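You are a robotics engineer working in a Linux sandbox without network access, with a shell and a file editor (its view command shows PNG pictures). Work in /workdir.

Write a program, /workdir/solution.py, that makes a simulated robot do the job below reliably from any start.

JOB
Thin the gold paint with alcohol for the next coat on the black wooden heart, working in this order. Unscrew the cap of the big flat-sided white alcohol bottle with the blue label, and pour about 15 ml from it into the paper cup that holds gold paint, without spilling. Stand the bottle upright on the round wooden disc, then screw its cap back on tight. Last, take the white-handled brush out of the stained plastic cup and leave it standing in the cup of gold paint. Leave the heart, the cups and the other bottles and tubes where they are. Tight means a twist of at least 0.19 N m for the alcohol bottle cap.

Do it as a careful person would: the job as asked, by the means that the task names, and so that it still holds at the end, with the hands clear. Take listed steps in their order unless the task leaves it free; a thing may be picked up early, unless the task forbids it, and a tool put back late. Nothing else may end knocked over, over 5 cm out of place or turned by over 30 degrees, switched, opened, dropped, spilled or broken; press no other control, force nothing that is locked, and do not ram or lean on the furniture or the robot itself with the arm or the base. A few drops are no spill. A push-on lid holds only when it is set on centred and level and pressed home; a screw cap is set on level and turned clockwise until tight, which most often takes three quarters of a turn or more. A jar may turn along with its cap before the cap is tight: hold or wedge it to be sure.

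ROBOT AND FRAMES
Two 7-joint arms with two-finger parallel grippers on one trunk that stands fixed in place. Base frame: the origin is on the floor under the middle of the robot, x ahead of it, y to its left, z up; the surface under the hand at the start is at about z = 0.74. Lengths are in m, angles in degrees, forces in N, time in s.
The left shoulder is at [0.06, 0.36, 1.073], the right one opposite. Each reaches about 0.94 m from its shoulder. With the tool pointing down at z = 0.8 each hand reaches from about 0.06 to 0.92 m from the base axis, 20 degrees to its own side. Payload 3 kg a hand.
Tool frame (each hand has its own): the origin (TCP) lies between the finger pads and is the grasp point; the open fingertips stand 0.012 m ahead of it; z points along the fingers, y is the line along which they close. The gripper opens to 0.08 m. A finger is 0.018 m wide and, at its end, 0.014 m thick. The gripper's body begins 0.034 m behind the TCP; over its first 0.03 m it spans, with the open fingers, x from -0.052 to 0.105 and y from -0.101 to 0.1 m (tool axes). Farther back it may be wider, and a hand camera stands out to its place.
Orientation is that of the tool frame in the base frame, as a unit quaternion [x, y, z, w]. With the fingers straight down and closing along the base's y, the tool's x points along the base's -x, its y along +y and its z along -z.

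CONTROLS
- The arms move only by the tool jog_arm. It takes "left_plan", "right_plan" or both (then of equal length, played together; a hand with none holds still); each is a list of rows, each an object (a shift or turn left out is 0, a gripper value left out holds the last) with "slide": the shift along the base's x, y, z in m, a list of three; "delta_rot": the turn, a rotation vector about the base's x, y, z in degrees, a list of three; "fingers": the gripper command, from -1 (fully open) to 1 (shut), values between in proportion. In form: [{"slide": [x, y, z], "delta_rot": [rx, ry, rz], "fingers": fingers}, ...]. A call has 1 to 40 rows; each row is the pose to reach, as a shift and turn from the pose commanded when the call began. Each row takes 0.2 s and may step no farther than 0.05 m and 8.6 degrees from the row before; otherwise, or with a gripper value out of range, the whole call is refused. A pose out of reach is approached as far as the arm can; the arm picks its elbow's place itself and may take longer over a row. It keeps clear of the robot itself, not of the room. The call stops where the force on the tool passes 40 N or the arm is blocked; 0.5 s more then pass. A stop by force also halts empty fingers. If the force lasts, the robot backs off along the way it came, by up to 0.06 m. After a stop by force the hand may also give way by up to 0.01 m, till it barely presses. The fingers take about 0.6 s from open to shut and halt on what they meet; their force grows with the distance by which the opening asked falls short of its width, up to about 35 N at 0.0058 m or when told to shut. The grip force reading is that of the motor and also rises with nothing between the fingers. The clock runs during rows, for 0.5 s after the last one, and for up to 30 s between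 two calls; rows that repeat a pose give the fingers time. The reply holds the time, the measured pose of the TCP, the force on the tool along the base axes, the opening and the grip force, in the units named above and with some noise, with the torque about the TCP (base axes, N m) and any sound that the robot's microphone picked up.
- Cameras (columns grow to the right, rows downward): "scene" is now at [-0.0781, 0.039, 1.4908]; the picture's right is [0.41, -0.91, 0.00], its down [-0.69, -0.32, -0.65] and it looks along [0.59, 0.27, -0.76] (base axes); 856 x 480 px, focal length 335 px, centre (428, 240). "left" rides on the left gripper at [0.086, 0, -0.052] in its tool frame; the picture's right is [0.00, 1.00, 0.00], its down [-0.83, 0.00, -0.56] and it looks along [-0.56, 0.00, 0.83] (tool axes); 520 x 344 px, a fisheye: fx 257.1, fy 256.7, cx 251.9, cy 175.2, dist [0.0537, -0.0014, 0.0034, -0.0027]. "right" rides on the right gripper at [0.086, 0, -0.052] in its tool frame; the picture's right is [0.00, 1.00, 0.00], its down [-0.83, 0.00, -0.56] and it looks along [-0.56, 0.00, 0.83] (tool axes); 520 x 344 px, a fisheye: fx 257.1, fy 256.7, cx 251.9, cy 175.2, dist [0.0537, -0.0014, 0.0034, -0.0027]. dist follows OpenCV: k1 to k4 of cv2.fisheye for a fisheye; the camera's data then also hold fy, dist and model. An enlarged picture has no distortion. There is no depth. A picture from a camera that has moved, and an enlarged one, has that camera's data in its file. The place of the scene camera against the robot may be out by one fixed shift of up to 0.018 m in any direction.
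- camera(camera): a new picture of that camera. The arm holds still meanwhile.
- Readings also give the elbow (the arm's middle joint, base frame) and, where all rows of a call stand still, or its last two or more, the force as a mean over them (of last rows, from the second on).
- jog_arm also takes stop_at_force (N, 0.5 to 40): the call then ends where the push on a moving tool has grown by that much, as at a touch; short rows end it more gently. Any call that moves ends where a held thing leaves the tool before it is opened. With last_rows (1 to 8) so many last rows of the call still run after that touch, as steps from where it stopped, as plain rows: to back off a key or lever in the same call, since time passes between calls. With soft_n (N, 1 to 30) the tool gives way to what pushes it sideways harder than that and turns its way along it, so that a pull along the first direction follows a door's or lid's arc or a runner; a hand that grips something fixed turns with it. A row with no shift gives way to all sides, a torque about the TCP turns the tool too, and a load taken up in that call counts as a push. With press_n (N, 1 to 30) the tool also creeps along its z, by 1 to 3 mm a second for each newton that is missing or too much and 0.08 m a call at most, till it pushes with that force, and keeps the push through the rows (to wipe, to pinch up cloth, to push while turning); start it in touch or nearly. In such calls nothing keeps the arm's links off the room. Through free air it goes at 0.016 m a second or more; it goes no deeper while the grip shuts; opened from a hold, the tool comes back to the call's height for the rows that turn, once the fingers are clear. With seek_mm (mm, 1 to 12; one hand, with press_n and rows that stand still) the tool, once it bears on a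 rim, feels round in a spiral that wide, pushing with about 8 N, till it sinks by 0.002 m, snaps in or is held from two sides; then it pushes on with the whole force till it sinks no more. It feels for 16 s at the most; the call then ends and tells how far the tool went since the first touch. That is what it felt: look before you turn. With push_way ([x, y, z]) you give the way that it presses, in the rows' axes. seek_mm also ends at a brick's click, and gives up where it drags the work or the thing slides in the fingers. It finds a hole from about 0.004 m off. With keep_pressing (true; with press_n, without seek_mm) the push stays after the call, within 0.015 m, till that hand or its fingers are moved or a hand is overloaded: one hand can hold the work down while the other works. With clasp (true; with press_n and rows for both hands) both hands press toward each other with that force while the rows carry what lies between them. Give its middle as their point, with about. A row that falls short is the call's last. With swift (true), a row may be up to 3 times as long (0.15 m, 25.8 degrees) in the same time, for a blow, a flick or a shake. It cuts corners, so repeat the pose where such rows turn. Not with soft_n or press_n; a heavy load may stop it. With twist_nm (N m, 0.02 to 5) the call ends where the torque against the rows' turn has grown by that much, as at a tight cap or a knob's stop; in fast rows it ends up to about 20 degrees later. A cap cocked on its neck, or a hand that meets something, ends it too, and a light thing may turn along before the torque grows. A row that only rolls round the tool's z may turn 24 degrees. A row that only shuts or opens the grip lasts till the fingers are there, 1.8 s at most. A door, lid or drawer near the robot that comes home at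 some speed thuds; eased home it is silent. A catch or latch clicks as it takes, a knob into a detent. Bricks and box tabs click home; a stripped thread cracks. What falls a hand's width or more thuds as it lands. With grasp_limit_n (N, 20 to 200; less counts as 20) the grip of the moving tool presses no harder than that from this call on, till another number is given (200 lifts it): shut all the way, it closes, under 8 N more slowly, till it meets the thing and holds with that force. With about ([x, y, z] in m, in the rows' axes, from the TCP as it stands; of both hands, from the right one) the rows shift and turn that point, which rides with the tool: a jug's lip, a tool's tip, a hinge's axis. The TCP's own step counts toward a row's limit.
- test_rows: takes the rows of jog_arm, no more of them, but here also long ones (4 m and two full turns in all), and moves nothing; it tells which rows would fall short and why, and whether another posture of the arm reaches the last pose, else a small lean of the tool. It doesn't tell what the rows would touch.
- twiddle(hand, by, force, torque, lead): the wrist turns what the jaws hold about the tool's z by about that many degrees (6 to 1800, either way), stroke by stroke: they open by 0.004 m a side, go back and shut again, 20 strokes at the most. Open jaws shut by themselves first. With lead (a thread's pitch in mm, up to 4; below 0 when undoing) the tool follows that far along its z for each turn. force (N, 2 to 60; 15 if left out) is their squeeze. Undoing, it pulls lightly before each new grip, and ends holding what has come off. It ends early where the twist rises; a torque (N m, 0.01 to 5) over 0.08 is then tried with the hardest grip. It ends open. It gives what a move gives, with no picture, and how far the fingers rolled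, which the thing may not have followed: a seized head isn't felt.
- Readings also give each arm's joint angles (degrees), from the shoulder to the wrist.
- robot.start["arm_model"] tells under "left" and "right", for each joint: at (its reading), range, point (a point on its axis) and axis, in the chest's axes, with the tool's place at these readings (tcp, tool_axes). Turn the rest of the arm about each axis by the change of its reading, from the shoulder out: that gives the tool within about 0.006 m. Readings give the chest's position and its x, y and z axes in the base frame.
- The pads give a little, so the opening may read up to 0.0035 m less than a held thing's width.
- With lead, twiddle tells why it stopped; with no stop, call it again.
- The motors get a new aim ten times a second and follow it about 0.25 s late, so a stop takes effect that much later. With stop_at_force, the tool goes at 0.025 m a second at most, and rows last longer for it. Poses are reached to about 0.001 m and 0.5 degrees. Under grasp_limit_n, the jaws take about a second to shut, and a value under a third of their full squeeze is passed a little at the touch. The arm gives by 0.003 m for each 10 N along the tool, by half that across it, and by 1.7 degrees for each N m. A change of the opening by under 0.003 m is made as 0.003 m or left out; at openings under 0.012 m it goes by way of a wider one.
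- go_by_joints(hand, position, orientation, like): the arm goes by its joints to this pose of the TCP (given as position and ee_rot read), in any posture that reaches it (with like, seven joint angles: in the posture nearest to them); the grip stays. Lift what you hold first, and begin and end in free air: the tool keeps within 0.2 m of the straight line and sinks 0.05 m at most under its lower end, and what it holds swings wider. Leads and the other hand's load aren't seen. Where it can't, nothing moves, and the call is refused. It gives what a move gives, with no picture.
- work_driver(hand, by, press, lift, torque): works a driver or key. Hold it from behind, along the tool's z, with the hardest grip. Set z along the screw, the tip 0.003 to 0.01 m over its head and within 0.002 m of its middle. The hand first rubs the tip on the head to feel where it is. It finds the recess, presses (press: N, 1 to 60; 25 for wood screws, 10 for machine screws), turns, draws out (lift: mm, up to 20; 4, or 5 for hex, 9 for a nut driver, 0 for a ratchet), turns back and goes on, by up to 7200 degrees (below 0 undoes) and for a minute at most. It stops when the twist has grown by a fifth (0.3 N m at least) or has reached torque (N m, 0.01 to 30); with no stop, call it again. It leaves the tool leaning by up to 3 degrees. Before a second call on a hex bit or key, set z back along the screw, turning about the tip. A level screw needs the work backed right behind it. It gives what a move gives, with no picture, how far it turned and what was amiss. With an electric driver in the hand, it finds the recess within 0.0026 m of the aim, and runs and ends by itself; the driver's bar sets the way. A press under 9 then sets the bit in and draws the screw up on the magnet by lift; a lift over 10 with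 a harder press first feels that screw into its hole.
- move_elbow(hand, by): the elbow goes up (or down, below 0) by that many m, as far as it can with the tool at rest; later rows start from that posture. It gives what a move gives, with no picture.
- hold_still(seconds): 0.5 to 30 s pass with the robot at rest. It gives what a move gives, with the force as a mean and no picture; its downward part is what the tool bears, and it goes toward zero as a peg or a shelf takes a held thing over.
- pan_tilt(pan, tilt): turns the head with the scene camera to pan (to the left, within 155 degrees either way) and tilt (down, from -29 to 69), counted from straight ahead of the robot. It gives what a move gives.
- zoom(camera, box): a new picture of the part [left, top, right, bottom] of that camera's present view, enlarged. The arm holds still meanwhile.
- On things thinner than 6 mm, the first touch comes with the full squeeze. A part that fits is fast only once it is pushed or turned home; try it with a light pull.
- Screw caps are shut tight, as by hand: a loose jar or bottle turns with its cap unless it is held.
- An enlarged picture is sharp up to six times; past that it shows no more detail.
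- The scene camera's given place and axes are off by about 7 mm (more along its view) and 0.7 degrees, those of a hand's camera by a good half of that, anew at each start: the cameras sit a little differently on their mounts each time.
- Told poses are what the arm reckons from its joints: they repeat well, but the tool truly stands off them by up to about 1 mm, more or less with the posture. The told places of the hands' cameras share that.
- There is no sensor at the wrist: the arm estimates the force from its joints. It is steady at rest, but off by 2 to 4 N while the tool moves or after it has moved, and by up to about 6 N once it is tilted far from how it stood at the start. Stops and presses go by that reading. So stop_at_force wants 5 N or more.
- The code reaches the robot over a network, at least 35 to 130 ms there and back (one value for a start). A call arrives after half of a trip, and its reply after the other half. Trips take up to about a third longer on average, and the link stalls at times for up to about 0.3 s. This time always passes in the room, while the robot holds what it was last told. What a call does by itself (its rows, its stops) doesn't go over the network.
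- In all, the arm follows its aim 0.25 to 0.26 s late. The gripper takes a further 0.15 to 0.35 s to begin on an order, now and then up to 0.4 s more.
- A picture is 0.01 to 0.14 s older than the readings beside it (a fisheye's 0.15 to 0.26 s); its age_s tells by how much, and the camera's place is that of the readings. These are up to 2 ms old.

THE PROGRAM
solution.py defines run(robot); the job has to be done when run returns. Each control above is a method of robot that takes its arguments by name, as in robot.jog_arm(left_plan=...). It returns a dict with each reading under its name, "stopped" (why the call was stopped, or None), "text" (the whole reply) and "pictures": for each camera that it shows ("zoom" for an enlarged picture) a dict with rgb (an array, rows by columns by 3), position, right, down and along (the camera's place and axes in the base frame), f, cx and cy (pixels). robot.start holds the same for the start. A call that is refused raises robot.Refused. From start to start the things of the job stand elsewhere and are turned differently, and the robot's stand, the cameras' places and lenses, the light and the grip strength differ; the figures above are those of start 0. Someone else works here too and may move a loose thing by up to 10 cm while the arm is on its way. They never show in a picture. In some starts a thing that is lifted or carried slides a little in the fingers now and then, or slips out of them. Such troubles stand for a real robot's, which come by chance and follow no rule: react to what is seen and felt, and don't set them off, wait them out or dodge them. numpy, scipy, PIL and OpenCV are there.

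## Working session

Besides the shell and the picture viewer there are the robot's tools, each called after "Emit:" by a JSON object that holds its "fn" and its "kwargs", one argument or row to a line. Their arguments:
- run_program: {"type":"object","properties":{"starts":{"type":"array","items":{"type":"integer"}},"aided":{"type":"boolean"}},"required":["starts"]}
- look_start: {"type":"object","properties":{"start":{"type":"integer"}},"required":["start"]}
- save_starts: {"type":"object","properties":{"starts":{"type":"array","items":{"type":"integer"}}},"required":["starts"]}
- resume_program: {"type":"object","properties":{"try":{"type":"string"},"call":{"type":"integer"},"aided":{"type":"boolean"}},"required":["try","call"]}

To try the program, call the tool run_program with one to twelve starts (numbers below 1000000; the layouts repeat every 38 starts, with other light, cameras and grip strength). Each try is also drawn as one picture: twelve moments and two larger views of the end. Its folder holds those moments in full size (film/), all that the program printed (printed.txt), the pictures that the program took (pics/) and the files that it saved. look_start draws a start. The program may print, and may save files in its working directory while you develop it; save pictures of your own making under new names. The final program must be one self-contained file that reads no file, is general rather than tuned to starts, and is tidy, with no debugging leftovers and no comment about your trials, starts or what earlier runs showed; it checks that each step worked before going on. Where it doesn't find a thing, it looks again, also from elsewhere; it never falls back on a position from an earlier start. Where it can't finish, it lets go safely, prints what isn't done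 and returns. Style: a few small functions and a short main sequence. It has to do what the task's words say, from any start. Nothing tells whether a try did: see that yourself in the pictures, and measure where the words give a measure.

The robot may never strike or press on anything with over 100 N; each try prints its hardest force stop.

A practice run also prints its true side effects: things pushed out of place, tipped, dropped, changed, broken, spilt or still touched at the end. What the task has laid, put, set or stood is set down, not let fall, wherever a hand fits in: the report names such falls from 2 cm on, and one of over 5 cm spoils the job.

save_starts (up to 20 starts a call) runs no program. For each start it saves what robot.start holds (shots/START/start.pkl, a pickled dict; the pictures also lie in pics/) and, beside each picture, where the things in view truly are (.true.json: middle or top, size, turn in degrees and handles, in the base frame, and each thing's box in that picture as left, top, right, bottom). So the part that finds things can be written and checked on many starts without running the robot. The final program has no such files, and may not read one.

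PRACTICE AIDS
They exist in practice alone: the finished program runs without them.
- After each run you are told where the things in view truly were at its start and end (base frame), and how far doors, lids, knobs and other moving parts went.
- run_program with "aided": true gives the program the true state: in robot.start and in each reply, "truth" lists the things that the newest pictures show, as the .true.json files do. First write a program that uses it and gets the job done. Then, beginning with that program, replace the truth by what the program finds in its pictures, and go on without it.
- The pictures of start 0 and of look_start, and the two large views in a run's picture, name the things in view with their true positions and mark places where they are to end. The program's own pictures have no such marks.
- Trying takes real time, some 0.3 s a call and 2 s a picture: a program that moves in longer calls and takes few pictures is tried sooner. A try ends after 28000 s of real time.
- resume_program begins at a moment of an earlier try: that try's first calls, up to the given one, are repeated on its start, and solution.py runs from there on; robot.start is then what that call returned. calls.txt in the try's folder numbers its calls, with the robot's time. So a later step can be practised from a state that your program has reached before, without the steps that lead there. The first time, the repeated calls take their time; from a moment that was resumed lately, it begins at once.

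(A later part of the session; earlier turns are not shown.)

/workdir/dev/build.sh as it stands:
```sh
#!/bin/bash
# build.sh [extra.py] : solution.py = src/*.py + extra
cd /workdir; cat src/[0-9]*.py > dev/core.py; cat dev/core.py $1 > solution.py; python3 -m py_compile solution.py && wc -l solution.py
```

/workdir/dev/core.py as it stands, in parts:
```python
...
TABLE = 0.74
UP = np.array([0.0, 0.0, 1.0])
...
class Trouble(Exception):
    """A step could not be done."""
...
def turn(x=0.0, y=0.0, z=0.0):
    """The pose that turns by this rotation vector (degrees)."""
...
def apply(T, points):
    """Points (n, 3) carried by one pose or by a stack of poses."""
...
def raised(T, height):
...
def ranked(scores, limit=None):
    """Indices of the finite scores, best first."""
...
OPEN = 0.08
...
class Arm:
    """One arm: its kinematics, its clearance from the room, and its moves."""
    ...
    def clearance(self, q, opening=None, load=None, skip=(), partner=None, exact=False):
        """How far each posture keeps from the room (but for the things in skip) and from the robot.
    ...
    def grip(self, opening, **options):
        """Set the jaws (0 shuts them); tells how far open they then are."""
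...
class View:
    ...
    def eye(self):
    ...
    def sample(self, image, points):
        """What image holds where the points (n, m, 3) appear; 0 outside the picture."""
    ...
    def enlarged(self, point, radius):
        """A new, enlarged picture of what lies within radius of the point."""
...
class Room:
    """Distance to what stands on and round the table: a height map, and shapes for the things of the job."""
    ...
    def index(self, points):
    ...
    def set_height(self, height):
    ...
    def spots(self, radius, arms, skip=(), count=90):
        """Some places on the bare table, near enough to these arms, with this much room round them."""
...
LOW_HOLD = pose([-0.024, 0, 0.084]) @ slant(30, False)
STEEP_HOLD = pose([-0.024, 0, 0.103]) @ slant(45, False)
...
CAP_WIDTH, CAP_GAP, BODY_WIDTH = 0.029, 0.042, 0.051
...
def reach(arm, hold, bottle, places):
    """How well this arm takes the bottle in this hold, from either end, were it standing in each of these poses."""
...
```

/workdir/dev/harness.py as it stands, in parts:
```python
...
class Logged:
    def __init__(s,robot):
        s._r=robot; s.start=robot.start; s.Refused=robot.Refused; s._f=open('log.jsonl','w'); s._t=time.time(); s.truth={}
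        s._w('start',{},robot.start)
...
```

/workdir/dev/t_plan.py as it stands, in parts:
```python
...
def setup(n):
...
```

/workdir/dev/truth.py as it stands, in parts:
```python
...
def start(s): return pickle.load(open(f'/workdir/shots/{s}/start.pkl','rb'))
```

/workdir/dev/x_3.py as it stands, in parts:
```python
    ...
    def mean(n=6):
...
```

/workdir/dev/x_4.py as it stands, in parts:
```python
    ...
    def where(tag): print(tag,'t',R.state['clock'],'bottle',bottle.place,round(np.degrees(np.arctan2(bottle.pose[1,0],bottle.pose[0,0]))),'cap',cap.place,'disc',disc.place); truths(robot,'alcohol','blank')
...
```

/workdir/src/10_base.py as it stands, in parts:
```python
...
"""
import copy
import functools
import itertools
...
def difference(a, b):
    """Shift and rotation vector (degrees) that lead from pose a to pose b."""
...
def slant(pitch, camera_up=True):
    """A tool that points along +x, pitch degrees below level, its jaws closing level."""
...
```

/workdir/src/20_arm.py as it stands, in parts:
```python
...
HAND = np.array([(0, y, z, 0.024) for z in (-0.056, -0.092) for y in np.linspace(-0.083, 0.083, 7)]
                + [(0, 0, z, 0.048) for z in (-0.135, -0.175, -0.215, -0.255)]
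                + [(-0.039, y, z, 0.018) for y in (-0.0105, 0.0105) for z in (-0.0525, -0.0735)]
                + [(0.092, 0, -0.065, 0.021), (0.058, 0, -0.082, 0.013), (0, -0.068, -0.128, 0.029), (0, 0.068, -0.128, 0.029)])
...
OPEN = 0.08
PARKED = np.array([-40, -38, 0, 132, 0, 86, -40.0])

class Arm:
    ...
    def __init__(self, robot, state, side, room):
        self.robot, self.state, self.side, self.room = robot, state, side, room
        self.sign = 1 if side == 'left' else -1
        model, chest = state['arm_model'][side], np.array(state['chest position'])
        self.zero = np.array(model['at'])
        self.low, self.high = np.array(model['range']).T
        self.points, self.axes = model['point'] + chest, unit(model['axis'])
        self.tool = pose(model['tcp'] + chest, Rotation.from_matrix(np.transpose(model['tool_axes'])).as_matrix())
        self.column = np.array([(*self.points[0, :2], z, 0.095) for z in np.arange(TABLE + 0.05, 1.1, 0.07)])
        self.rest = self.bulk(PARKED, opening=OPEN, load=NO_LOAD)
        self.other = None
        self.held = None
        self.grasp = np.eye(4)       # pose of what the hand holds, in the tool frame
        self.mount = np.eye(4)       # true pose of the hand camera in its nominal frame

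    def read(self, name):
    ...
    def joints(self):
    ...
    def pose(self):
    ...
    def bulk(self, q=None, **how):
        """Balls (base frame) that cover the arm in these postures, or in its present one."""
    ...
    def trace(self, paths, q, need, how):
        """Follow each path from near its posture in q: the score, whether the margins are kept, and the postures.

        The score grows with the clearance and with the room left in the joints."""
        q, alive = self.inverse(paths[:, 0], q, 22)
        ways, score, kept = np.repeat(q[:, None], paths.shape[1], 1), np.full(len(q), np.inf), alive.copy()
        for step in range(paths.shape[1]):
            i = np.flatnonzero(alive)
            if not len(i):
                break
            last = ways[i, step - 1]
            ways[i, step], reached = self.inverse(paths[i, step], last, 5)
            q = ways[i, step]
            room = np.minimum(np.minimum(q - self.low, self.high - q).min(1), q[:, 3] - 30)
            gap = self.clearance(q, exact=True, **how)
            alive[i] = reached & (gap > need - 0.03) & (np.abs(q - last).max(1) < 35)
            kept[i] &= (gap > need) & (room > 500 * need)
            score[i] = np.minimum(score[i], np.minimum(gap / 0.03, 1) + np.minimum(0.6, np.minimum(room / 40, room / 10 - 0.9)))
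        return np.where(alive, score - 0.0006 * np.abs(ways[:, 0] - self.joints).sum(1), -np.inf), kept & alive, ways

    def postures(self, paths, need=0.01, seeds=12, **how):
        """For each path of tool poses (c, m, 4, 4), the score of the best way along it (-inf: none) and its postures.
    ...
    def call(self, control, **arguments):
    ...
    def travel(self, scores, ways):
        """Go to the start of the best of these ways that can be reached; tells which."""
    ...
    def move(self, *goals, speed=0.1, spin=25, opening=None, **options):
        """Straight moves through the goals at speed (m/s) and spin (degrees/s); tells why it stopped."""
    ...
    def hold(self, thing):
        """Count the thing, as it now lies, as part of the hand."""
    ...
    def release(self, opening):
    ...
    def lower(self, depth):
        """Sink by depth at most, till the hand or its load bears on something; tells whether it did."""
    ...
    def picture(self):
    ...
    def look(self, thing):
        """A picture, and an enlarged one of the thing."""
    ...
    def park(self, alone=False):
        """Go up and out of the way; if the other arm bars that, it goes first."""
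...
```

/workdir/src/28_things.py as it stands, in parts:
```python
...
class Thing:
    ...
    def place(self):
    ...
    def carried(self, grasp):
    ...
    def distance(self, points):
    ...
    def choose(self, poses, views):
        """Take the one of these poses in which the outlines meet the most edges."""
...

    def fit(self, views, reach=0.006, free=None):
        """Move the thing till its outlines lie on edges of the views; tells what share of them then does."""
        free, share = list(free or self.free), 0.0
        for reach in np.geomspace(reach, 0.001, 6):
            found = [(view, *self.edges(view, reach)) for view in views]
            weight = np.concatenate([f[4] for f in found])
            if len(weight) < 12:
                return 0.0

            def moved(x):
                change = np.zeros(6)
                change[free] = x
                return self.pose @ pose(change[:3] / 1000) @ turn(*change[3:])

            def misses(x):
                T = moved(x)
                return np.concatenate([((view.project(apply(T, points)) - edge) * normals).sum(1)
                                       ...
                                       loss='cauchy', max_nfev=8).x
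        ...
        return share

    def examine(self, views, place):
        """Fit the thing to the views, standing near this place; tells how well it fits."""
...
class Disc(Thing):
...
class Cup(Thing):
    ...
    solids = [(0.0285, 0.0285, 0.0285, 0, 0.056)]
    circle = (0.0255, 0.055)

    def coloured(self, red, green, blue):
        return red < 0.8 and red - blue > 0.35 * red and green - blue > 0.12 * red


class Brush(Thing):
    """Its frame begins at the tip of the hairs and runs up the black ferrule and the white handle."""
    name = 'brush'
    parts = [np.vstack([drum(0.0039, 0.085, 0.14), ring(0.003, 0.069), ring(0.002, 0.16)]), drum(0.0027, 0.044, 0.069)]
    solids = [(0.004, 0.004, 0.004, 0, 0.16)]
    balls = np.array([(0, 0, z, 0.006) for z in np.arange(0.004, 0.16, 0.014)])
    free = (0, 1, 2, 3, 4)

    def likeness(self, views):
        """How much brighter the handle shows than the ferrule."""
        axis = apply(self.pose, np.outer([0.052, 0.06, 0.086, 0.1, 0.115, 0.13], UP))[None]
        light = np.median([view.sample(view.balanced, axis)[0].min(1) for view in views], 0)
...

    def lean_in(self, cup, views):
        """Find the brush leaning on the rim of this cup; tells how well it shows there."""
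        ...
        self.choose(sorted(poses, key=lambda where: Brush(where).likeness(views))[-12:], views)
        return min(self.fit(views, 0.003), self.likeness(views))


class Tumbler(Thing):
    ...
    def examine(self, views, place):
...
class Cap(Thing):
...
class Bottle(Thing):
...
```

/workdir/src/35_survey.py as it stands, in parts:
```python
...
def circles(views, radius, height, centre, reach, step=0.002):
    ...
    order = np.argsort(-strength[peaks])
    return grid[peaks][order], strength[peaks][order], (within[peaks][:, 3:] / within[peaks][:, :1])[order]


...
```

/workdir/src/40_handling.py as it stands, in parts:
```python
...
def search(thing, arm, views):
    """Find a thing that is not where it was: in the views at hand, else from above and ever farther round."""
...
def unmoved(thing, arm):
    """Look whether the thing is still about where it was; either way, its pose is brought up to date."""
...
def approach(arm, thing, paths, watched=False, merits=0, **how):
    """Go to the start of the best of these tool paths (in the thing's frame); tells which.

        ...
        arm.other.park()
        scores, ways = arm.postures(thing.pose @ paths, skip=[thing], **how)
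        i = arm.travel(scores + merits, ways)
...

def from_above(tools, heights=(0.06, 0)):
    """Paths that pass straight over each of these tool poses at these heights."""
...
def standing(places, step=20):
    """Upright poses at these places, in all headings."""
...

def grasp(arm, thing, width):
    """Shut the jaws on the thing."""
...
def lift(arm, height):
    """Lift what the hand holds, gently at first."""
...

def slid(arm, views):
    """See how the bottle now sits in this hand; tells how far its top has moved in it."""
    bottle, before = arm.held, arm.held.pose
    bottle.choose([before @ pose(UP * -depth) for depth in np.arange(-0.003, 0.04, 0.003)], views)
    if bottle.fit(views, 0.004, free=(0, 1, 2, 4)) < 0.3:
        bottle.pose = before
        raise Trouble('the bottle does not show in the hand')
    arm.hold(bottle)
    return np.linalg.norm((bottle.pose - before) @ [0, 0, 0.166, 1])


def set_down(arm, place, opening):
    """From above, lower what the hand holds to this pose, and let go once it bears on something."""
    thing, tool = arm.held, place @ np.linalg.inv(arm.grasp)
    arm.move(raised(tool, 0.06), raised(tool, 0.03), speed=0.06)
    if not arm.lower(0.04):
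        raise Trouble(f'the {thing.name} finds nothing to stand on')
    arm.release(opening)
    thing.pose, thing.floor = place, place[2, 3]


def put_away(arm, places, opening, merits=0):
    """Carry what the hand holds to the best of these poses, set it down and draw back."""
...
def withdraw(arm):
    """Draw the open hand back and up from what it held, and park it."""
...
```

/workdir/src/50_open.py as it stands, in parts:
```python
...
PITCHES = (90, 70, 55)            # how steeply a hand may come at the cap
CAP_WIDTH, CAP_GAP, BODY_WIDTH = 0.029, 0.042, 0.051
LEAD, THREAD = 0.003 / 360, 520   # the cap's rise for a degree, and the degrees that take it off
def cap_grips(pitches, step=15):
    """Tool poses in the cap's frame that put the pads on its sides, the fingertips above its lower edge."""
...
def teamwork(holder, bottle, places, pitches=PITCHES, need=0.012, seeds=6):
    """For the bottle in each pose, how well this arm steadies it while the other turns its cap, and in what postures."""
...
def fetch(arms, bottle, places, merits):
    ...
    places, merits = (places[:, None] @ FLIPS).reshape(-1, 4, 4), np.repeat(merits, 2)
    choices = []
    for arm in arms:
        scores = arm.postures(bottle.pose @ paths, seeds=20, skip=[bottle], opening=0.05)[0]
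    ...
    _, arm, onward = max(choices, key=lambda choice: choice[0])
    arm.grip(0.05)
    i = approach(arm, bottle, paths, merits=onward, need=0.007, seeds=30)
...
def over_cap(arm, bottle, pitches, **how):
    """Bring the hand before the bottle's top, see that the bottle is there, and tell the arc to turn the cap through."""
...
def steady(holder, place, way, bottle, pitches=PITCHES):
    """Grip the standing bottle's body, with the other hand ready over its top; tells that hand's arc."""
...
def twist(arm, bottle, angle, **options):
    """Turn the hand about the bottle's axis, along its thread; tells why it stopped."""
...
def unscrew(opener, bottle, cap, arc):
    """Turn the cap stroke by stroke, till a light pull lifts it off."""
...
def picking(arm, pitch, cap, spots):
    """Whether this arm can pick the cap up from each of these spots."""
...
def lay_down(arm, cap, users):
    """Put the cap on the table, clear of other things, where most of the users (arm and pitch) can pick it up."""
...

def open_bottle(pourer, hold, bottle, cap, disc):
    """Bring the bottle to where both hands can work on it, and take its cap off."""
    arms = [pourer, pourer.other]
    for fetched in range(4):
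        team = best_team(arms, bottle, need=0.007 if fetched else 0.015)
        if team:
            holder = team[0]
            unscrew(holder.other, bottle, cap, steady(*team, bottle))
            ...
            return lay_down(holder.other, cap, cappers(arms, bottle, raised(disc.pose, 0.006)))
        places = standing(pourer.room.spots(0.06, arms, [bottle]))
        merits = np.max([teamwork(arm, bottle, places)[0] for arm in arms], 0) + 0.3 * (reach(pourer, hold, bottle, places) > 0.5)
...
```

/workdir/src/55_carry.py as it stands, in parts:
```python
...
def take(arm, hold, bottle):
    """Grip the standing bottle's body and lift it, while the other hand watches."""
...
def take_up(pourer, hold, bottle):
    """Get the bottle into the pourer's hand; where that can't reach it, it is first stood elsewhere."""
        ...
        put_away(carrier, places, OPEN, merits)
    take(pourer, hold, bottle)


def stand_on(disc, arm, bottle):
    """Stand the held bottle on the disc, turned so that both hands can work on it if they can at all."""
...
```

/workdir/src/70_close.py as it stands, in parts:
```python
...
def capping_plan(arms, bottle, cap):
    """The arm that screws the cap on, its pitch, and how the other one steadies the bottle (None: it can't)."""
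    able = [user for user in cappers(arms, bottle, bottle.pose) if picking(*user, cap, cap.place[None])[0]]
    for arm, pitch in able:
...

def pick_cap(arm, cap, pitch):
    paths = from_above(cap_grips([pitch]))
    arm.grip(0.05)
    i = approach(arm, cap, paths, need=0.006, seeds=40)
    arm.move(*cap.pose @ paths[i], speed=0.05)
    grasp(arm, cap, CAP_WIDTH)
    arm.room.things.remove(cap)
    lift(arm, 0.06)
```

```bash
cd /workdir; python3 - <<'E'
def sub(f,a,b,n=1):
    s=open(f).read(); assert s.count(a)>=1,(f,a); open(f,'w').write(s.replace(a,b) if n==0 else s.replace(a,b,n))
f='src/20_arm.py'
sub(f,"        self.low, self.high = np.array(model['range']).T\n","        self.low, self.high = np.array(model['range']).T\n        self.high[3] = ELBOW_FOLD\n")
sub(f,"PARKED = np.array","ELBOW_FOLD = 160       # bent farther, the arm comes too near itself\nPARKED = np.array")
sub(f,"        return np.where(alive, score - 0.0006 * np.abs(ways[:, 0] - self.joints).sum(1), -np.inf), kept & alive, ways",
"        score -= 0.0004 * np.abs(ways[:, 0] - self.joints).sum(1) + 0.003 * np.abs(ways[..., 2]).max(1)\n        return np.where(alive, score, -np.inf), kept & alive, ways")
sub(f,"The score grows with the clearance and with the room left in the joints.","The score grows with the clearance and the room left in the joints, and falls as the elbow swings out.")
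f='src/28_things.py'
sub(f,'''    def fit(self, views, reach=0.006, free=None):
        """Move the thing till its outlines lie on edges of the views; tells what share of them then does."""
        free, share = list(free or self.free), 0.0
''','''    def fit(self, views, reach=0.006, jaws=None):
        """Move the thing till its outlines lie on edges of the views; tells what share of them then does.

        Between the jaws of a tool in that pose, it can only slide and pivot."""
        free, frame = (list(self.free), self.pose) if jaws is None else ([0, 2, 4], jaws)
''')
sub(f,"return self.pose @ pose(change[:3] / 1000) @ turn(*change[3:])","return frame @ pose(change[:3] / 1000) @ turn(*change[3:]) @ np.linalg.inv(frame) @ self.pose")
f='src/35_survey.py'
sub(f,"(within[peaks][:, 3:] / within[peaks][:, :1])[order]","(within[peaks][:, 3:] / (within[peaks][:, :1] + 1e-6) + 1e-6)[order]")
f='src/40_handling.py'
s=open(f).read()
old=s[s.index("def slid("):s.index("def put_away")]
new='''def slid(arm, views):
    """See how the held thing now sits in this hand; tells how far its top has moved in it, if that shows."""
    thing, before, top = arm.held, arm.held.pose, arm.held.top
    thing.choose([raised(before, -depth) for depth in np.arange(-0.003, 0.04, 0.003)], views)
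    share, shift = thing.fit(views, 0.004, arm.pose), np.linalg.norm(thing.top - top)
    if share < 0.3 or shift < 0.003:
        thing.pose, shift = before, 0.0
    arm.hold(thing)
    return shift


def set_down(arm, place, opening):
    """From above, lower what the hand holds to this pose, and let go once it bears on something."""
    thing, tool = arm.held, place @ np.linalg.inv(arm.grasp)
    arm.move(raised(tool, 0.06), raised(tool, 0.03), speed=0.06)
    if not arm.lower(0.04):
        raise Trouble(f'the {thing.name} finds nothing to stand on')
    arm.release(opening)
    thing.pose, thing.floor = place, place[2, 3]


'''
open(f,'w').write(s.replace(old,new))
E
cat > src/60_pour.py <<'E'


# ---------------------------------------------------------------- pouring

DOSE, AFTERFLOW = 15.0, 3.0       # ml to pour, and what still runs once the bottle is told to tip back
TILTS = np.arange(0, 101, 10)
FIRST_TILT = 40                   # from here on, the cup is watched


def tipped(tilt, bearing, edge):
    """The bottle as it tips toward bearing over this edge of its mouth, in the frame of the spot that it pours from."""
    back = np.interp(tilt, [0, 30], [-0.08, 0])
    return turn(z=bearing) @ pose([back, 0, 0]) @ turn(y=tilt) @ pose([-0.011, 0, -0.166]) @ turn(z=edge)


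def tippings(arm, grasp, bottle, cup):
    """Ways to tip the bottle over the cup, each as low as the room allows.

    Tells their bearings, edges and the lip's heights, then their scores and postures."""
    sides = np.array(list(itertools.product(range(0, 360, 10), (0, -35, 35, -60, 60))))
    tools = pose(cup.top) @ np.array([[tipped(tilt, *side) for tilt in TILTS] for side in sides]) @ np.linalg.inv(grasp)
    load = bottle.carried(grasp)
    balls = np.vstack([HAND + [0, 0, 0, 0.004], load])
    centres, heights = apply(tools, balls[:, :3]), np.full(tools.shape[:2], 0.03)
    low = np.ones(heights.shape, bool)
    for _ in range(60):
        points = centres[low] + heights[low][:, None, None] * UP
        low[low] = (np.minimum(arm.room.distance(points, [bottle]), points[..., 2] - TABLE) - balls[:, 3]).min(1) < 0.007
        heights += 0.004 * low
    heights = np.maximum.accumulate(heights[:, ::-1], 1)[:, ::-1]
    tools[..., 2, 3] += heights
    scores, ways = arm.postures(tools, 0.006, opening=BODY_WIDTH, load=load, skip=[bottle], partner=arm.other.rest)
    return np.column_stack([sides, heights]), scores - 30 * heights[:, 6:].mean(1) - np.abs(sides[:, 1]) / 200, ways


def watched_tippings(arm, grasp, bottle, cup):
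    """The same, scored as well by how the other hand can look into the cup meanwhile; last come that hand's vantages."""
    plans, scores, ways = tippings(arm, grasp, bottle, cup)
    merits, vantages = np.full(len(scores), -np.inf), {}
    for i in ranked(scores):
        if np.isfinite(merits).sum() < 5:
            partner = arm.bulk(ways[i], opening=BODY_WIDTH, load=bottle.carried(grasp))
            bearings = plans[i, 0] + np.array([-95, -75, -55, -35, 35, 55, 75, 95])
            vantages[i] = arm.other.vantages(cup.top, bearings, (52, 60), partner=partner)
            merits[i] = scores[i] + 0.3 * vantages[i][0].max()
    return plans, merits, ways, vantages


def choose_pourer(arms, bottle, cup, disc):
    """The arm and the hold that do best at pouring and at standing the bottle on the disc."""
    def merit(option):
        standing_it = reach(*option, bottle, standing(disc.top, 30)).max()
        return standing_it + (watched_tippings(option[0], np.linalg.inv(option[1]), bottle, cup)[1].max() if standing_it > -np.inf else 0)
    return max(itertools.product(arms, (LOW_HOLD, STEEP_HOLD)), key=merit)


def over_cup(arm, bottle, cup):
    """Bring the bottle before the cup and the other hand to where it looks into it; tells the way to tip it."""
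    for _ in range(4):
        arm.other.park()
        plans, merits, ways, vantages = watched_tippings(arm, arm.grasp, bottle, cup)
        i = arm.travel(merits, ways)
        arm.other.travel(*vantages[i])
        if unmoved(cup, arm.other):
            return plans[i]
    raise Trouble('the cup does not stay in its place')


def tip(arm, cup, plan, *tilts, spin=20):
    """Tip the held bottle over the cup through these tilts."""
    bottles = [raised(pose(cup.top) @ tipped(tilt, *plan[:2]), np.interp(tilt, TILTS, plan[2:])) for tilt in tilts]
    if arm.move(*bottles @ np.linalg.inv(arm.grasp), spin=spin):
        raise Trouble('the bottle is stopped as it tips')


def dose(arm, bottle, cup, plan, tilt):
    """From this tilt, tip on by small steps, waiting while the level rises, till the cup nearly has its dose; tells the tilt."""
    view = arm.other.picture()
    begun = now = cup.content(view)
    while now < cup.paint + DOSE - AFTERFLOW and tilt < TILTS[-1]:
        if now < begun + 1 and slid(arm, [view.enlarged(bottle.place + 0.11 * bottle.pose[:3, 2], 0.08)]):
            tilt -= 4
        tilt += 2 if now < begun + 1 else 1
        tip(arm, cup, plan, tilt)
        readings = [now, cup.content(view)]
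        while readings[-1] < cup.paint + DOSE - AFTERFLOW and readings[-1] > readings[-4:][0] + 0.8:
            readings.append(cup.content(view))
        now = readings[-1]
    return tilt


def pour(arm, bottle, cup):
    """Pour the dose into the cup, measuring its level at rest after each go."""
    plan = over_cup(arm, bottle, cup)
    cup.paint = cup.paint or cup.content(arm.other.picture())
    slid(arm, arm.other.look(bottle))
    tip(arm, cup, plan, *range(10, FIRST_TILT + 1, 10))
    tilt = FIRST_TILT
    for _ in range(4):
        tilt = dose(arm, bottle, cup, plan, tilt)
        tip(arm, cup, plan, tilt - 12, spin=40)
        arm.call('hold_still', seconds=2)
        poured = cup.content(arm.other.picture()) - cup.paint
        if poured > DOSE - AFTERFLOW:
            break
        tilt -= 2
    tip(arm, cup, plan, *TILTS[TILTS < tilt - 12][::-1])
    if poured < DOSE - AFTERFLOW:
        raise Trouble('too little runs out of the bottle')
E
python3 - <<'E'
def sub(f,a,b,n=1):
    s=open(f).read(); assert s.count(a)>=1,(f,a); open(f,'w').write(s.replace(a,b) if n==0 else s.replace(a,b,n))
f='/workdir/src/28_things.py'
sub(f,'''        return red < 0.8 and red - blue > 0.35 * red and green - blue > 0.12 * red
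''','''        return red < 0.8 and red - blue > 0.35 * red and green - blue > 0.12 * red

    def content(self, view):
        """Millilitres in the cup, from a new picture: the liquid shows brighter than the far wall above it."""
        view = view.enlarged(self.top - 0.01 * UP, 0.045)
        heights = np.arange(0.006, 0.046, 0.00025)
        radii = 0.0188 + 0.113 * heights
        away = np.arctan2(*(self.place - view.eye)[1::-1]) + np.radians(np.arange(-55, 56, 2.5))
        wall = self.place + np.dstack(np.broadcast_arrays(np.outer(radii, np.cos(away)), np.outer(radii, np.sin(away)), heights[:, None]))
        mouth = wall + (view.eye - wall) * (self.top[2] - wall[..., 2:]) / (view.eye[2] - wall[..., 2:])
        fall = -ndimage.gaussian_filter1d(np.log(view.sample(view.soft, wall) + 8).mean(2), 3, axis=0, order=1)
        level = np.ma.median(np.ma.array(fall, mask=np.linalg.norm(mouth - self.top, axis=2) > 0.0215), 1).filled(0).argmax()
        return 1e6 * np.pi / 3 / 0.113 * (radii[level] ** 3 - 0.0188 ** 3)
''')
sub(f,'''    circle = (0.0255, 0.055)
''','''    circle = (0.0255, 0.055)
    rest = pose([-0.012, 0, 0.004]) @ turn(y=30)      # how a brush leans in it
    paint = None                                      # its content before the pouring
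''')
sub(f,'''    balls = np.array([(0, 0, z, 0.006) for z in np.arange(0.004, 0.16, 0.014)])
''','''    balls = np.array([(0, 0, z, 0.006) for z in np.arange(0.004, 0.16, 0.014)])
    circle = (0.0, 0.16)
''')
E
cat > dev/t_pp.py <<'E'
from t_plan import *
for n in map(int,sys.argv[1:]):
    robot,room,T,arms=setup(n); b=T['bottle']; R,L=arms; disc=T['disc']; cup=T['cup']
    for a in arms: a.park()
    for a in arms:
      for hn,h in(('low',LOW_HOLD),('steep',STEEP_HOLD)):
        t=time.time(); r=reach(a,h,b,standing(disc.top,30)).max()
        if r==-np.inf: continue
        plans,m,w,v=watched_tippings(a,np.linalg.inv(h),b,cup); i=m.argmax()
        print(n,a.side,hn,round(r,2),round(m[i],2),*([plans[i,:2],(plans[i,6:]*1000).round(),round(v[i][0].max(),2)] if np.isfinite(m[i]) else [len(v)]),f'{time.time()-t:.0f}s',flush=True)
E
dev/build.sh; (OMP_NUM_THREADS=1 /tmp/py t_pp.py 51 41 43 55 69 61 > /tmp/a.txt 2>&1 & OMP_NUM_THREADS=1 /tmp/py t_pp.py 38 46 47 64 74 75 > /tmp/b.txt 2>&1; wait); cat /tmp/a.txt /tmp/b.txt
```

```text
1437 solution.py
51 right low 1.48 -0.26 [70.  0.] [106.  78.  58.  46.  34.  30.  30.] 1.03 6s
51 right steep 1.48 -0.46 [330.  60.] [94. 78. 58. 46. 30. 30. 30.] 1.35 5s
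51 left low 1.45 -0.57 [60.  0.] [102.  78.  58.  46.  34.  30.  30.] 0.82 6s
51 left steep 1.46 -0.65 [240.   0.] [126. 114.  98.  82.  50.  30.  30.] 0.64 7s
41 right low 1.44 -1.96 [20.  0.] [150. 134. 118. 106.  94.  78.  66.] -0.05 5s
41 right steep 1.46 -4.92 [100. -60.] [238. 226. 206. 182. 158. 150. 150.] -0.3 11s
43 right low 1.47 -0.93 [310.  35.] [146. 122.  94.  70.  46.  30.  30.] 1.2 5s
43 right steep 1.47 -0.97 [310.  60.] [138. 126.  94.  70.  50.  30.  30.] 1.22 4s
43 left low 1.46 -1.22 [ 60. -35.] [114. 110.  98.  78.  58.  46.  34.] 1.05 5s
43 left steep 1.47 -1.25 [ 50. -35.] [110.  90.  74.  66.  58.  46.  38.] 1.05 4s
55 right low 1.33 -1.09 [150.  35.] [106.  82.  70.  62.  62.  42.  30.] -0.24 9s
55 right steep 1.45 -1.31 [120.  60.] [158. 138. 114.  90.  66.  42.  30.] 0.81 16s
69 right low 1.45 -1.46 [110. -60.] [134. 118.  94.  82.  70.  62.  54.] 1.35 6s
69 right steep 1.46 -1.61 [120. -60.] [126. 106.  82.  74.  70.  70.  66.] 1.33 3s
69 left low 1.47 -0.97 [250.  35.] [146. 114.  86.  70.  58.  50.  38.] 1.3 7s
69 left steep 1.32 -0.64 [250.  35.] [126. 106.  74.  54.  42.  34.  30.] 0.9 7s
61 right low 1.45 -inf 0 2s
61 right steep 1.46 -inf 0 2s
61 left low 1.48 -3.27 [340.   0.] [170. 170. 154. 150. 150. 122.  98.] 0.97 6s
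61 left steep 1.37 -4.16 [260.   0.] [246. 230. 206. 186. 162. 134. 118.] 0.19 8s
38 right low 1.46 -0.31 [40. 35.] [98. 82. 62. 54. 42. 30. 30.] 1.41 7s
38 right steep 1.47 -0.39 [10. 60.] [98. 78. 58. 46. 38. 30. 30.] 1.4 5s
38 left low 1.45 -0.79 [120.   0.] [98. 78. 66. 54. 42. 34. 30.] 0.45 8s
38 left steep 1.46 -0.91 [ 50. -35.] [98. 82. 62. 54. 42. 30. 30.] 1.09 12s
46 right low 1.47 -0.1 [110.   0.] [94. 78. 62. 46. 34. 30. 30.] 1.34 5s
46 right steep 1.47 -0.31 [110.   0.] [94. 78. 62. 46. 34. 30. 30.] 0.62 5s
46 left low 1.47 -0.17 [310.   0.] [94. 78. 58. 46. 38. 30. 30.] 1.35 4s
46 left steep 1.47 -0.61 [ 80. -35.] [98. 82. 62. 54. 42. 30. 30.] 0.9 5s
47 right low 1.45 -3.0 [120.   0.] [134. 134. 134. 134. 134. 134. 134.] 0.96 5s
47 right steep 1.47 -4.22 [120.   0.] [178. 178. 178. 178. 178. 178. 178.] 0.96 5s
47 left low 1.46 -1.2 [320. -35.] [174. 142. 118.  90.  66.  54.  42.] 1.35 5s
47 left steep 1.47 -2.09 [350. -60.] [182. 174. 142. 118.  94.  78.  66.] 1.37 6s
64 right steep 1.4 -0.78 [140.  35.] [202. 182.  98.  70.  46.  30.  30.] 0.78 15s
74 right steep 1.07 -2.08 [ 60. -60.] [162. 142. 122. 102.  78.  70.  62.] -0.26 10s
75 right low 0.7 -0.23 [150.   0.] [98. 90. 74. 46. 38. 30. 30.] 1.28 5s
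75 right steep 1.37 -0.4 [150.   0.] [98. 90. 74. 46. 38. 30. 30.] 0.6 10s
```

```bash
cd /workdir; cat > /tmp/sub.py <<'E'
def sub(f,a,b):
    f='/workdir/src/'+f; s=open(f).read(); assert s.count(a)==1,(f,a,s.count(a)); open(f,'w').write(s.replace(a,b))
def cut(f,a,z,b):
    f='/workdir/src/'+f; s=open(f).read(); i=s.index(a); j=s.index(z,i+1) if z else len(s); open(f,'w').write(s[:i]+b+s[j:])
E
cp /tmp/sub.py dev/sub.py; cat > /tmp/e.py <<'E'
from sub import *
sub('10_base.py','import copy\n','import contextlib\nimport copy\n')
sub('28_things.py','''        return min(self.fit(views, 0.003), self.likeness(views))''','''        cup.pose = self.pose @ np.linalg.inv(cup.rest)
        return min(self.fit(views, 0.003), self.likeness(views))''')
sub('40_handling.py','''    thing, before, top = arm.held, arm.held.pose, arm.held.top
''','''    thing, before, ends = arm.held, arm.held.pose, np.outer([0, arm.held.circle[1]], UP)
''')
sub('40_handling.py','''    share, shift = thing.fit(views, 0.004, arm.pose), np.linalg.norm(thing.top - top)
''','''    share = thing.fit(views, 0.004, arm.pose)
    shift = np.linalg.norm(apply(thing.pose, ends) - apply(before, ends), axis=1).max()
''')
sub('40_handling.py','tells how far its top has moved in it, if that shows','tells how far it has moved in it, if that shows')
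sub('40_handling.py','''        scores, ways = arm.postures(thing.pose @ paths, skip=[thing], **how)''','''        scores, ways = arm.postures(thing.pose @ paths, **{'skip': [thing], **how})''')
sub('40_handling.py','''def grasp(arm''','''def best_carrier(arms, thing, grips, paths, places, merits, opening):
    """The arm that best takes the thing along one of the paths and on to one of the places, and each grip's worth for that."""
    choices = []
    for arm in arms:
        scores = arm.postures(thing.pose @ paths, 0.007, 20, skip=[thing], opening=opening)[0]
        onward = np.full(len(grips), -np.inf)
        for i in ranked(scores, 30):
            ends = arm.postures(from_above(places @ grips[i]), 0.012, 6, skip=[thing], opening=opening)[0]
            onward[i] = np.minimum(ends, merits).max()
        choices.append(((scores + onward).max(), arm, onward))
    return max(choices, key=lambda choice: choice[0])[1:]


def grasp(arm''')
cut('50_open.py','    choices = []\n','    arm.grip(0.05)','''    arm, onward = best_carrier(arms, bottle, grips, paths, places, merits, 0.05)
''')
sub('50_open.py','''def open_bottle(pourer, hold, bottle, cap, disc):''','''def open_bottle(arms, bottle, cap, cup, disc):''')
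sub('50_open.py','''    arms = [pourer, pourer.other]
    for fetched in range(4):
''','''    for fetched in range(4):
        if not bottle.capped:
            return None
''')
sub('50_open.py','''        places = standing(pourer.room''','''        pourer, hold = choose_pourer(arms, bottle, cup, disc)
        places = standing(pourer.room''')
cut('55_carry.py','def stand_on',None,'''def stand_on_disc(arms, bottle, cup, disc):
    """Stand the bottle on the disc, turned so that both hands can work on it if they can at all."""
    arm = next((arm for arm in arms if arm.held is bottle), None) or take_up(*choose_pourer(arms, bottle, cup, disc), bottle)
    places = standing(UP * 0.006, 15)
    team = np.max([teamwork(holder, bottle, disc.pose @ places)[0] for holder in arms], 0)
    merits = np.maximum(np.maximum(team, np.roll(team, len(team) // 2)), -1)
    i = approach(arm, disc, from_above(places @ np.linalg.inv(arm.grasp), (0.09, 0)), True, merits, opening=OPEN, seeds=40)
    slid(arm, arm.other.look(bottle))
    set_down(arm, disc.pose @ places[i], OPEN)
    withdraw(arm)
    unmoved(bottle, arm.other)
    if np.linalg.norm(bottle.place - disc.top) > 0.015:
        raise Trouble('the bottle is not on the disc')
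''')
sub('55_carry.py','''    take(pourer, hold, bottle)
''','''    take(pourer, hold, bottle)
    return pourer
''')
cut('60_pour.py','    def merit(option):','def over_cup','''    def merit(option):
        onward = reach(*option, bottle, standing(disc.top, 30)).max() + 0.5 * np.isfinite(reach(*option, bottle, bottle.pose[None])[0])
        return onward + (watched_tippings(option[0], np.linalg.inv(option[1]), bottle, cup)[1].max() if onward > -np.inf else 0)
    return max(itertools.product(arms, (LOW_HOLD, STEEP_HOLD)), key=merit)


''')
cut('60_pour.py','def pour(',None,'''def pour(arms, bottle, cup, disc):
    """Pour the dose into the cup, measuring its level at rest after each go."""
    arm = take_up(*choose_pourer(arms, bottle, cup, disc), bottle)
    plan = over_cup(arm, bottle, cup)
    cup.paint = cup.paint or cup.content(arm.other.picture())
    slid(arm, arm.other.look(bottle))
    try:
        tip(arm, cup, plan, *range(10, FIRST_TILT + 1, 10))
        tilt = FIRST_TILT
        for _ in range(4):
            tilt = dose(arm, bottle, cup, plan, tilt) - 2
            tip(arm, cup, plan, tilt - 10, spin=40)
            arm.call('hold_still', seconds=2)
            if cup.content(arm.other.picture()) > cup.paint + DOSE - AFTERFLOW:
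                return
        raise Trouble('too little runs out of the bottle')
    finally:
        tip(arm, cup, plan, 0, *[] if False else [])
''')
sub('60_pour.py',"tip(arm, cup, plan, 0, *[] if False else [])","tip(arm, cup, plan, *TILTS[np.cos(np.radians(TILTS)) > bottle.pose[2, 2] - 0.01][::-1])")
cut('70_close.py','def pick_cap',None,'''def pick_cap(arm, cap, pitch):
    paths = from_above(cap_grips([pitch]))
    arm.grip(0.05)
    i = approach(arm, cap, paths, need=0.006, seeds=40)
    arm.move(*cap.pose @ paths[i], speed=0.05)
    grasp(arm, cap, CAP_WIDTH)
    arm.room.things.remove(cap)
    lift(arm, 0.06)


def set_cap_on(arm, bottle, cap, arc):
    """Lower the held cap over the neck, feeling for the neck if it lands on its rim."""
    if slid(arm, arm.look(cap)):
        raise Trouble('the cap has slid in the fingers')
    seat = bottle.pose @ arc[2]
    arm.move(raised(seat, 0.03), speed=0.05)
    if arm.lower(0.032) and arm.pose[2, 3] > seat[2, 3] + 0.008:
        arm.move(arm.pose, press_n=8, seek_mm=5, push_way=[0, 0, -1])
    if arm.pose[2, 3] > seat[2, 3] + 0.008:
        lift(arm, 0.04)
        raise Trouble('the cap does not go over the neck')
    arm.held, bottle.capped = None, True


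def turned_along(arm, bottle):
    """Look how far the bottle has turned since it was last seen."""
    before = bottle.pose
    bottle.examine(arm.look(bottle), bottle.place)
    return abs(difference(before, bottle.pose)[1][2])


def screw_on(arm, bottle, arc):
    """Turn the cap stroke by stroke till it is tight; tells how far that was.

    A bottle that the other hand does not hold is pressed down instead, till it turns along even so."""
    span, arc, axis = -difference(arc[2], arc[-2])[1][2], bottle.pose @ arc, Bottle(bottle.pose)
    press = {} if arm.other.held is bottle else {'press_n': 30, 'push_way': [0, 0, -1]}
    for turned in np.arange(0, 2 * THREAD, span):
        if abs(arm.grip(0) - CAP_WIDTH) > 0.004:
            raise Trouble('the fingers miss the cap')
        if press:
            arm.move(*[arm.pose] * 10, **press)
        tight = all(twist(arm, axis, angle, spin=15, twist_nm=torque, **press) for angle, torque in ((-span, 0.3), (-10, 0.2)))
        turned -= difference(arc[2], arm.pose)[1][2]
        arm.grip(CAP_GAP)
        if tight or press and turned_along(arm, bottle) > 15:
            return turned
        arm.move(*raised(arc[-2:1:-1], 0.002), speed=0.05, spin=40)
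    raise Trouble('the cap does not get tight')


def close_bottle(arms, bottle, cap):
    """Screw the cap back on, and see that it is down on its seat."""
    arm, pitch, team = capping_plan(arms, bottle, cap)
    if not bottle.capped:
        pick_cap(arm, cap, pitch)
    arc = steady(*team, bottle, [pitch]) if team else over_cap(arm, bottle, [pitch])
    fresh = not bottle.capped
    if fresh:
        set_cap_on(arm, bottle, cap, arc)
    else:
        arm.grip(CAP_GAP)
        arm.move(*bottle.pose @ arc[:3], speed=0.05)
    if screw_on(arm, bottle, arc) < 200 and fresh:
        unscrew(arm, bottle, cap, arc)
        raise Trouble('the cap sat crooked')
    arm.move(raised(arm.pose, 0.04), speed=0.05)
    let_go(arm.other)
    arm.park()
''')
sub('70_close.py','if picking(*user, cap, cap.place[None])[0]]','if bottle.capped or picking(*user, cap, cap.place[None])[0]]')
E
/tmp/py /tmp/e.py
cat > src/80_brush.py <<'E'


# ---------------------------------------------------------------- the brush

BRUSH_WIDTH, BRUSH_GAP = 0.007, 0.034
BRUSH_GRIPS = np.array([turn(z=spin) @ pose(UP * 0.133) @ slant(pitch) for pitch in (90, 60, 30) for spin in range(0, 360, 30)])


def leanings(cup):
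    """Poses, in the cup's frame, in which a brush leans in it."""
    return np.array([place @ cup.rest @ turn(z=spin) for place in standing(np.zeros(3), 30) for spin in range(0, 360, 60)])


def stand_brush(arm, brush, cup):
    """Stand the held brush in this cup, leaning on the rim, and see that it stays there."""
    places = leanings(cup)
    i = approach(arm, cup, from_above(places @ np.linalg.inv(arm.grasp), (0.1, 0.03, 0)), True, opening=BRUSH_GAP, need=0.006)
    slid(arm, arm.other.look(brush))
    tool = cup.pose @ places[i] @ np.linalg.inv(arm.grasp)
    if arm.move(raised(tool, 0.09), speed=0.05) or arm.move(tool, speed=0.03):
        raise Trouble('the brush is stopped on its way into the cup')
    arm.release(BRUSH_GAP)
    withdraw(arm)
    if brush.lean_in(cup, arm.other.look(brush)) < 0.2:
        raise Trouble('the brush does not show in the cup')


def move_brush(arms, brush, tumbler, cup):
    """Take the brush out of the stained cup and stand it in the paint."""
    paths = np.stack([BRUSH_GRIPS @ pose(UP * -0.07), BRUSH_GRIPS], 1)
    paths = np.concatenate([paths, np.linalg.inv(tumbler.rest) @ raised(tumbler.rest @ paths[:, 1:], 0.1)], 1)
    arm, onward = best_carrier(arms, brush, BRUSH_GRIPS, paths, cup.pose @ leanings(cup), np.inf, BRUSH_GAP)
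    arm.grip(BRUSH_GAP)
    i = approach(arm, tumbler, tumbler.rest @ paths, merits=onward, need=0.006, seeds=30, skip=[brush])
    arm.move(*brush.pose @ paths[i, :2], speed=0.05)
    grasp(arm, brush, BRUSH_WIDTH)
    lift(arm, 0.1)
    stand_brush(arm, brush, cup)
    arm.other.park()
E
cat > src/90_main.py <<'E'


# ---------------------------------------------------------------- the job

def let_go(arm):
    """Open the hand where it is, and take it out of the way."""
    arm.release(min(arm.read('opening') + 0.025, OPEN))
    if arm.clearance(arm.joints)[0] < 0.01:
        withdraw(arm)
    arm.park()


def tidy(arms, tumbler):
    """After trouble: free both hands, putting down what they carry and looking for what they have lost."""
    for arm in sorted(arms, key=lambda arm: arm.held is not None and arm.held.place[2]):
        thing = arm.held
        if thing is None or thing.place[2] < thing.floor + 0.003:
            let_go(arm)
        elif arm.read('opening') < 0.002:
            let_go(arm)
            thing.pose, thing.floor = pose([*thing.place[:2], TABLE]), TABLE
            search(tumbler if thing is tumbler.brush else thing, arm, [])
            arm.room.things += [thing] * (thing not in arm.room.things)
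        elif isinstance(thing, Brush):
            stand_brush(arm, thing, tumbler)
        elif isinstance(thing, Cap):
            lay_down(arm, thing, [(arm, pitch) for pitch in PITCHES])
        else:
            put_away(arm, standing(arm.room.spots(0.06, [arm], [thing], 40)), min(arm.read('opening') + 0.025, OPEN))


def attempt(step, arms, tumbler, tries=4):
    """Do a step, freeing the hands and beginning it again after trouble; tells whether it got done."""
    troubles = (Trouble, arms[0].robot.Refused)
    for tried in range(tries):
        try:
            if tried:
                tidy(arms, tumbler)
            step()
            return True
        except troubles as trouble:
            print(f'Trouble: {trouble}.')
    with contextlib.suppress(*troubles):
        tidy(arms, tumbler)
    return False


def run(robot):
    state, room = dict(robot.start), Room()
    arms = [Arm(robot, state, side, room) for side in ('right', 'left')]
    arms[0].other, arms[1].other = arms[::-1]
    bottle, cap, cup, disc, brush = Bottle(), Cap(), Cup(), Disc(), Brush()
    tumbler = Tumbler(brush)
    room.things = [bottle, cup, disc, tumbler, brush]
    steps = [('find the things', lambda: survey(arms, [bottle, cup, disc, tumbler])),
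             ('unscrew the cap', lambda: open_bottle(arms, bottle, cap, cup, disc)),
             ('pour 15 ml into the gold paint', lambda: pour(arms, bottle, cup, disc)),
             ('stand the bottle on the disc', lambda: stand_on_disc(arms, bottle, cup, disc)),
             ('screw the cap on', lambda: close_bottle(arms, bottle, cap)),
             ('stand the brush in the gold paint', lambda: move_brush(arms, brush, tumbler, cup))]
    for i, (_, step) in enumerate(steps):
        if not attempt(step, arms, tumbler):
            print('Not done:', '; '.join(name for name, _ in steps[i:]))
            return
    print('The job is done.')
E
cat > dev/x_run.py <<'E'


# ---- development wrapper
import sys,time,pickle,glob,traceback; sys.path.insert(0,'/workdir/dev'); from harness import Logged
np.set_printoptions(precision=4,suppress=True,linewidth=160)
_run,_survey,_attempt,_content,_slid,_dose,_screw=run,survey,attempt,Cup.content,slid,dose,screw_on
G={}
def survey(arms,things):
    G['arms']=arms; room=arms[0].room
    for f in glob.glob('/workdir/dev/cache/*.pkl'):
        c=pickle.load(open(f,'rb'))
        if np.abs(np.array(c['key'])-G['key']).max()<0.0003:
            for a in arms: a.mount=c['mounts'][a.side]
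            for t in room.things:
                if type(t).__name__ in c['poses']: t.pose=c['poses'][type(t).__name__]
            room.points,room.white,room.paper,room.known=c['points'].astype(float),c['white'],c['paper'],c['known']; room.set_height(c['height'])
            t=things[3]; t.pose=pose(t.place)@turn(z=np.degrees(np.arctan2(*t.brush.pose[1::-1,2])))
            for a in arms: a.park()
            return
    _survey(arms,things)
    pickle.dump(dict(key=G['key'],mounts={a.side:a.mount for a in arms},poses={type(t).__name__:t.pose for t in room.things},points=room.points.astype(np.float32),white=room.white,paper=room.paper,known=room.known,height=room.height),open('survey.pkl','wb'))
def snap(tag):
    arms=G['arms']; n=G['robot'].n; room=arms[0].room
    things=G['things']
    pickle.dump(dict(state={k:v for k,v in arms[0].state.items() if k!='pictures'},key=G['key'],tag=tag,things=[dict(vars(t),brush=None) for t in things],inroom=[things.index(t) for t in room.things],
        held=[(None if a.held is None else things.index(a.held),a.grasp,a.mount) for a in arms],room=(room.points.astype(np.float32),room.white,room.paper,room.known,room.height)),open(f'snap_{tag}.pkl','wb'))
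    print(f"[{tag} t={arms[0].state['clock']:.0f}]",end=' ',flush=True)
def attempt(step,arms,tumbler,tries=4):
    G['arms']=arms; k=G['k']=G.get('k',-1)+1
    if not k:
        f=sys._getframe(1).f_locals; G['things']=things=[f[n] for n in('bottle','cap','cup','disc','brush','tumbler')]
        if G['snap']:
            s=G['snap']; room=arms[0].room; room.things=[things[i] for i in s['inroom']]; room.points,room.white,room.paper,room.known,h=s['room']; room.set_height(h)
            for t,v in zip(things,s['things']): vars(t).update({a:b for a,b in v.items() if a!='brush'})
            for a,(i,g,m) in zip(arms,s['held']): a.held=None if i is None else things[i]; a.grasp=g; a.mount=m
    if G['snap'] and k<int(G['snap']['tag']) or k>LAST: return True
    if k: arms[0].call('hold_still',seconds=0.51); snap(k)
    def traced():
        try: step()
        except Trouble as e: print('<',*[f.name for f in traceback.extract_tb(e.__traceback__)][2:],f"t={arms[0].state['clock']:.0f}>",end=' '); raise
    return _attempt(traced,arms,tumbler,TRIES)
def content(s,v):
    r=_content(s,v); G.setdefault('ml',[]).append(r); return r
Cup.content=content
def slid(a,v):
    r=_slid(a,v)
    if r: print(f"slid {a.held.name[:5]} {r*1000:.0f} t={a.state['clock']:.0f};",end=' ')
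    return r
def dose(arm,bottle,cup,plan,tilt):
    G['ml']=[]; r=_dose(arm,bottle,cup,plan,tilt); m=np.array(G['ml'])-cup.paint; k=max(np.argmax(m>1)-1,0)
    print('dose',arm.side,plan[:2],'paint',round(cup.paint,1),'tilt',r,'h',round(np.interp(r,TILTS,plan[2:]),3),m[k:].round(1),end=' '); G['cup']=cup; return r
def screw_on(arm,*a):
    r=_screw(arm,*a); print('screwed',round(r),'two' if arm.other.held else 'one',end=' '); return r
LAST,TRIES=9,4
def run(robot):
    robot=G['robot']=Logged(robot); G['snap']=None
    if 'arm_model' not in robot.start:
        for f in glob.glob('/workdir/runs/*/snap_*.pkl'):
            s=pickle.load(open(f,'rb'))
            if s['state']['clock']==robot.start['clock'] and s['state']['left_position']==robot.start['left_position']: G['snap']=s
        robot.start=dict(G['snap']['state'],**robot.start); G['key']=G['snap']['key']
    else: G['key']=robot.start['pictures']['left']['position']
    _run(robot)
    if 'cup' in G: print('rest',round(G['ml'][-1]-G['cup'].paint,1))
E
sed -i 's/s._r=robot; /s._r=robot; s.n=0; /' dev/harness.py; dev/build.sh dev/x_run.py; cat src/60_pour.py | tail -22
```

```text
1681 solution.py
        now = readings[-1]
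    return tilt


def pour(arms, bottle, cup, disc):
    """Pour the dose into the cup, measuring its level at rest after each go."""
    arm = take_up(*choose_pourer(arms, bottle, cup, disc), bottle)
    plan = over_cup(arm, bottle, cup)
    cup.paint = cup.paint or cup.content(arm.other.picture())
    slid(arm, arm.other.look(bottle))
    try:
        tip(arm, cup, plan, *range(10, FIRST_TILT + 1, 10))
        tilt = FIRST_TILT
        for _ in range(4):
            tilt = dose(arm, bottle, cup, plan, tilt) - 2
            tip(arm, cup, plan, tilt - 10, spin=40)
            arm.call('hold_still', seconds=2)
            if cup.content(arm.other.picture()) > cup.paint + DOSE - AFTERFLOW:
                return
        raise Trouble('too little runs out of the bottle')
    finally:
        tip(arm, cup, plan, *TILTS[np.cos(np.radians(TILTS)) > bottle.pose[2, 2] - 0.01][::-1])
```

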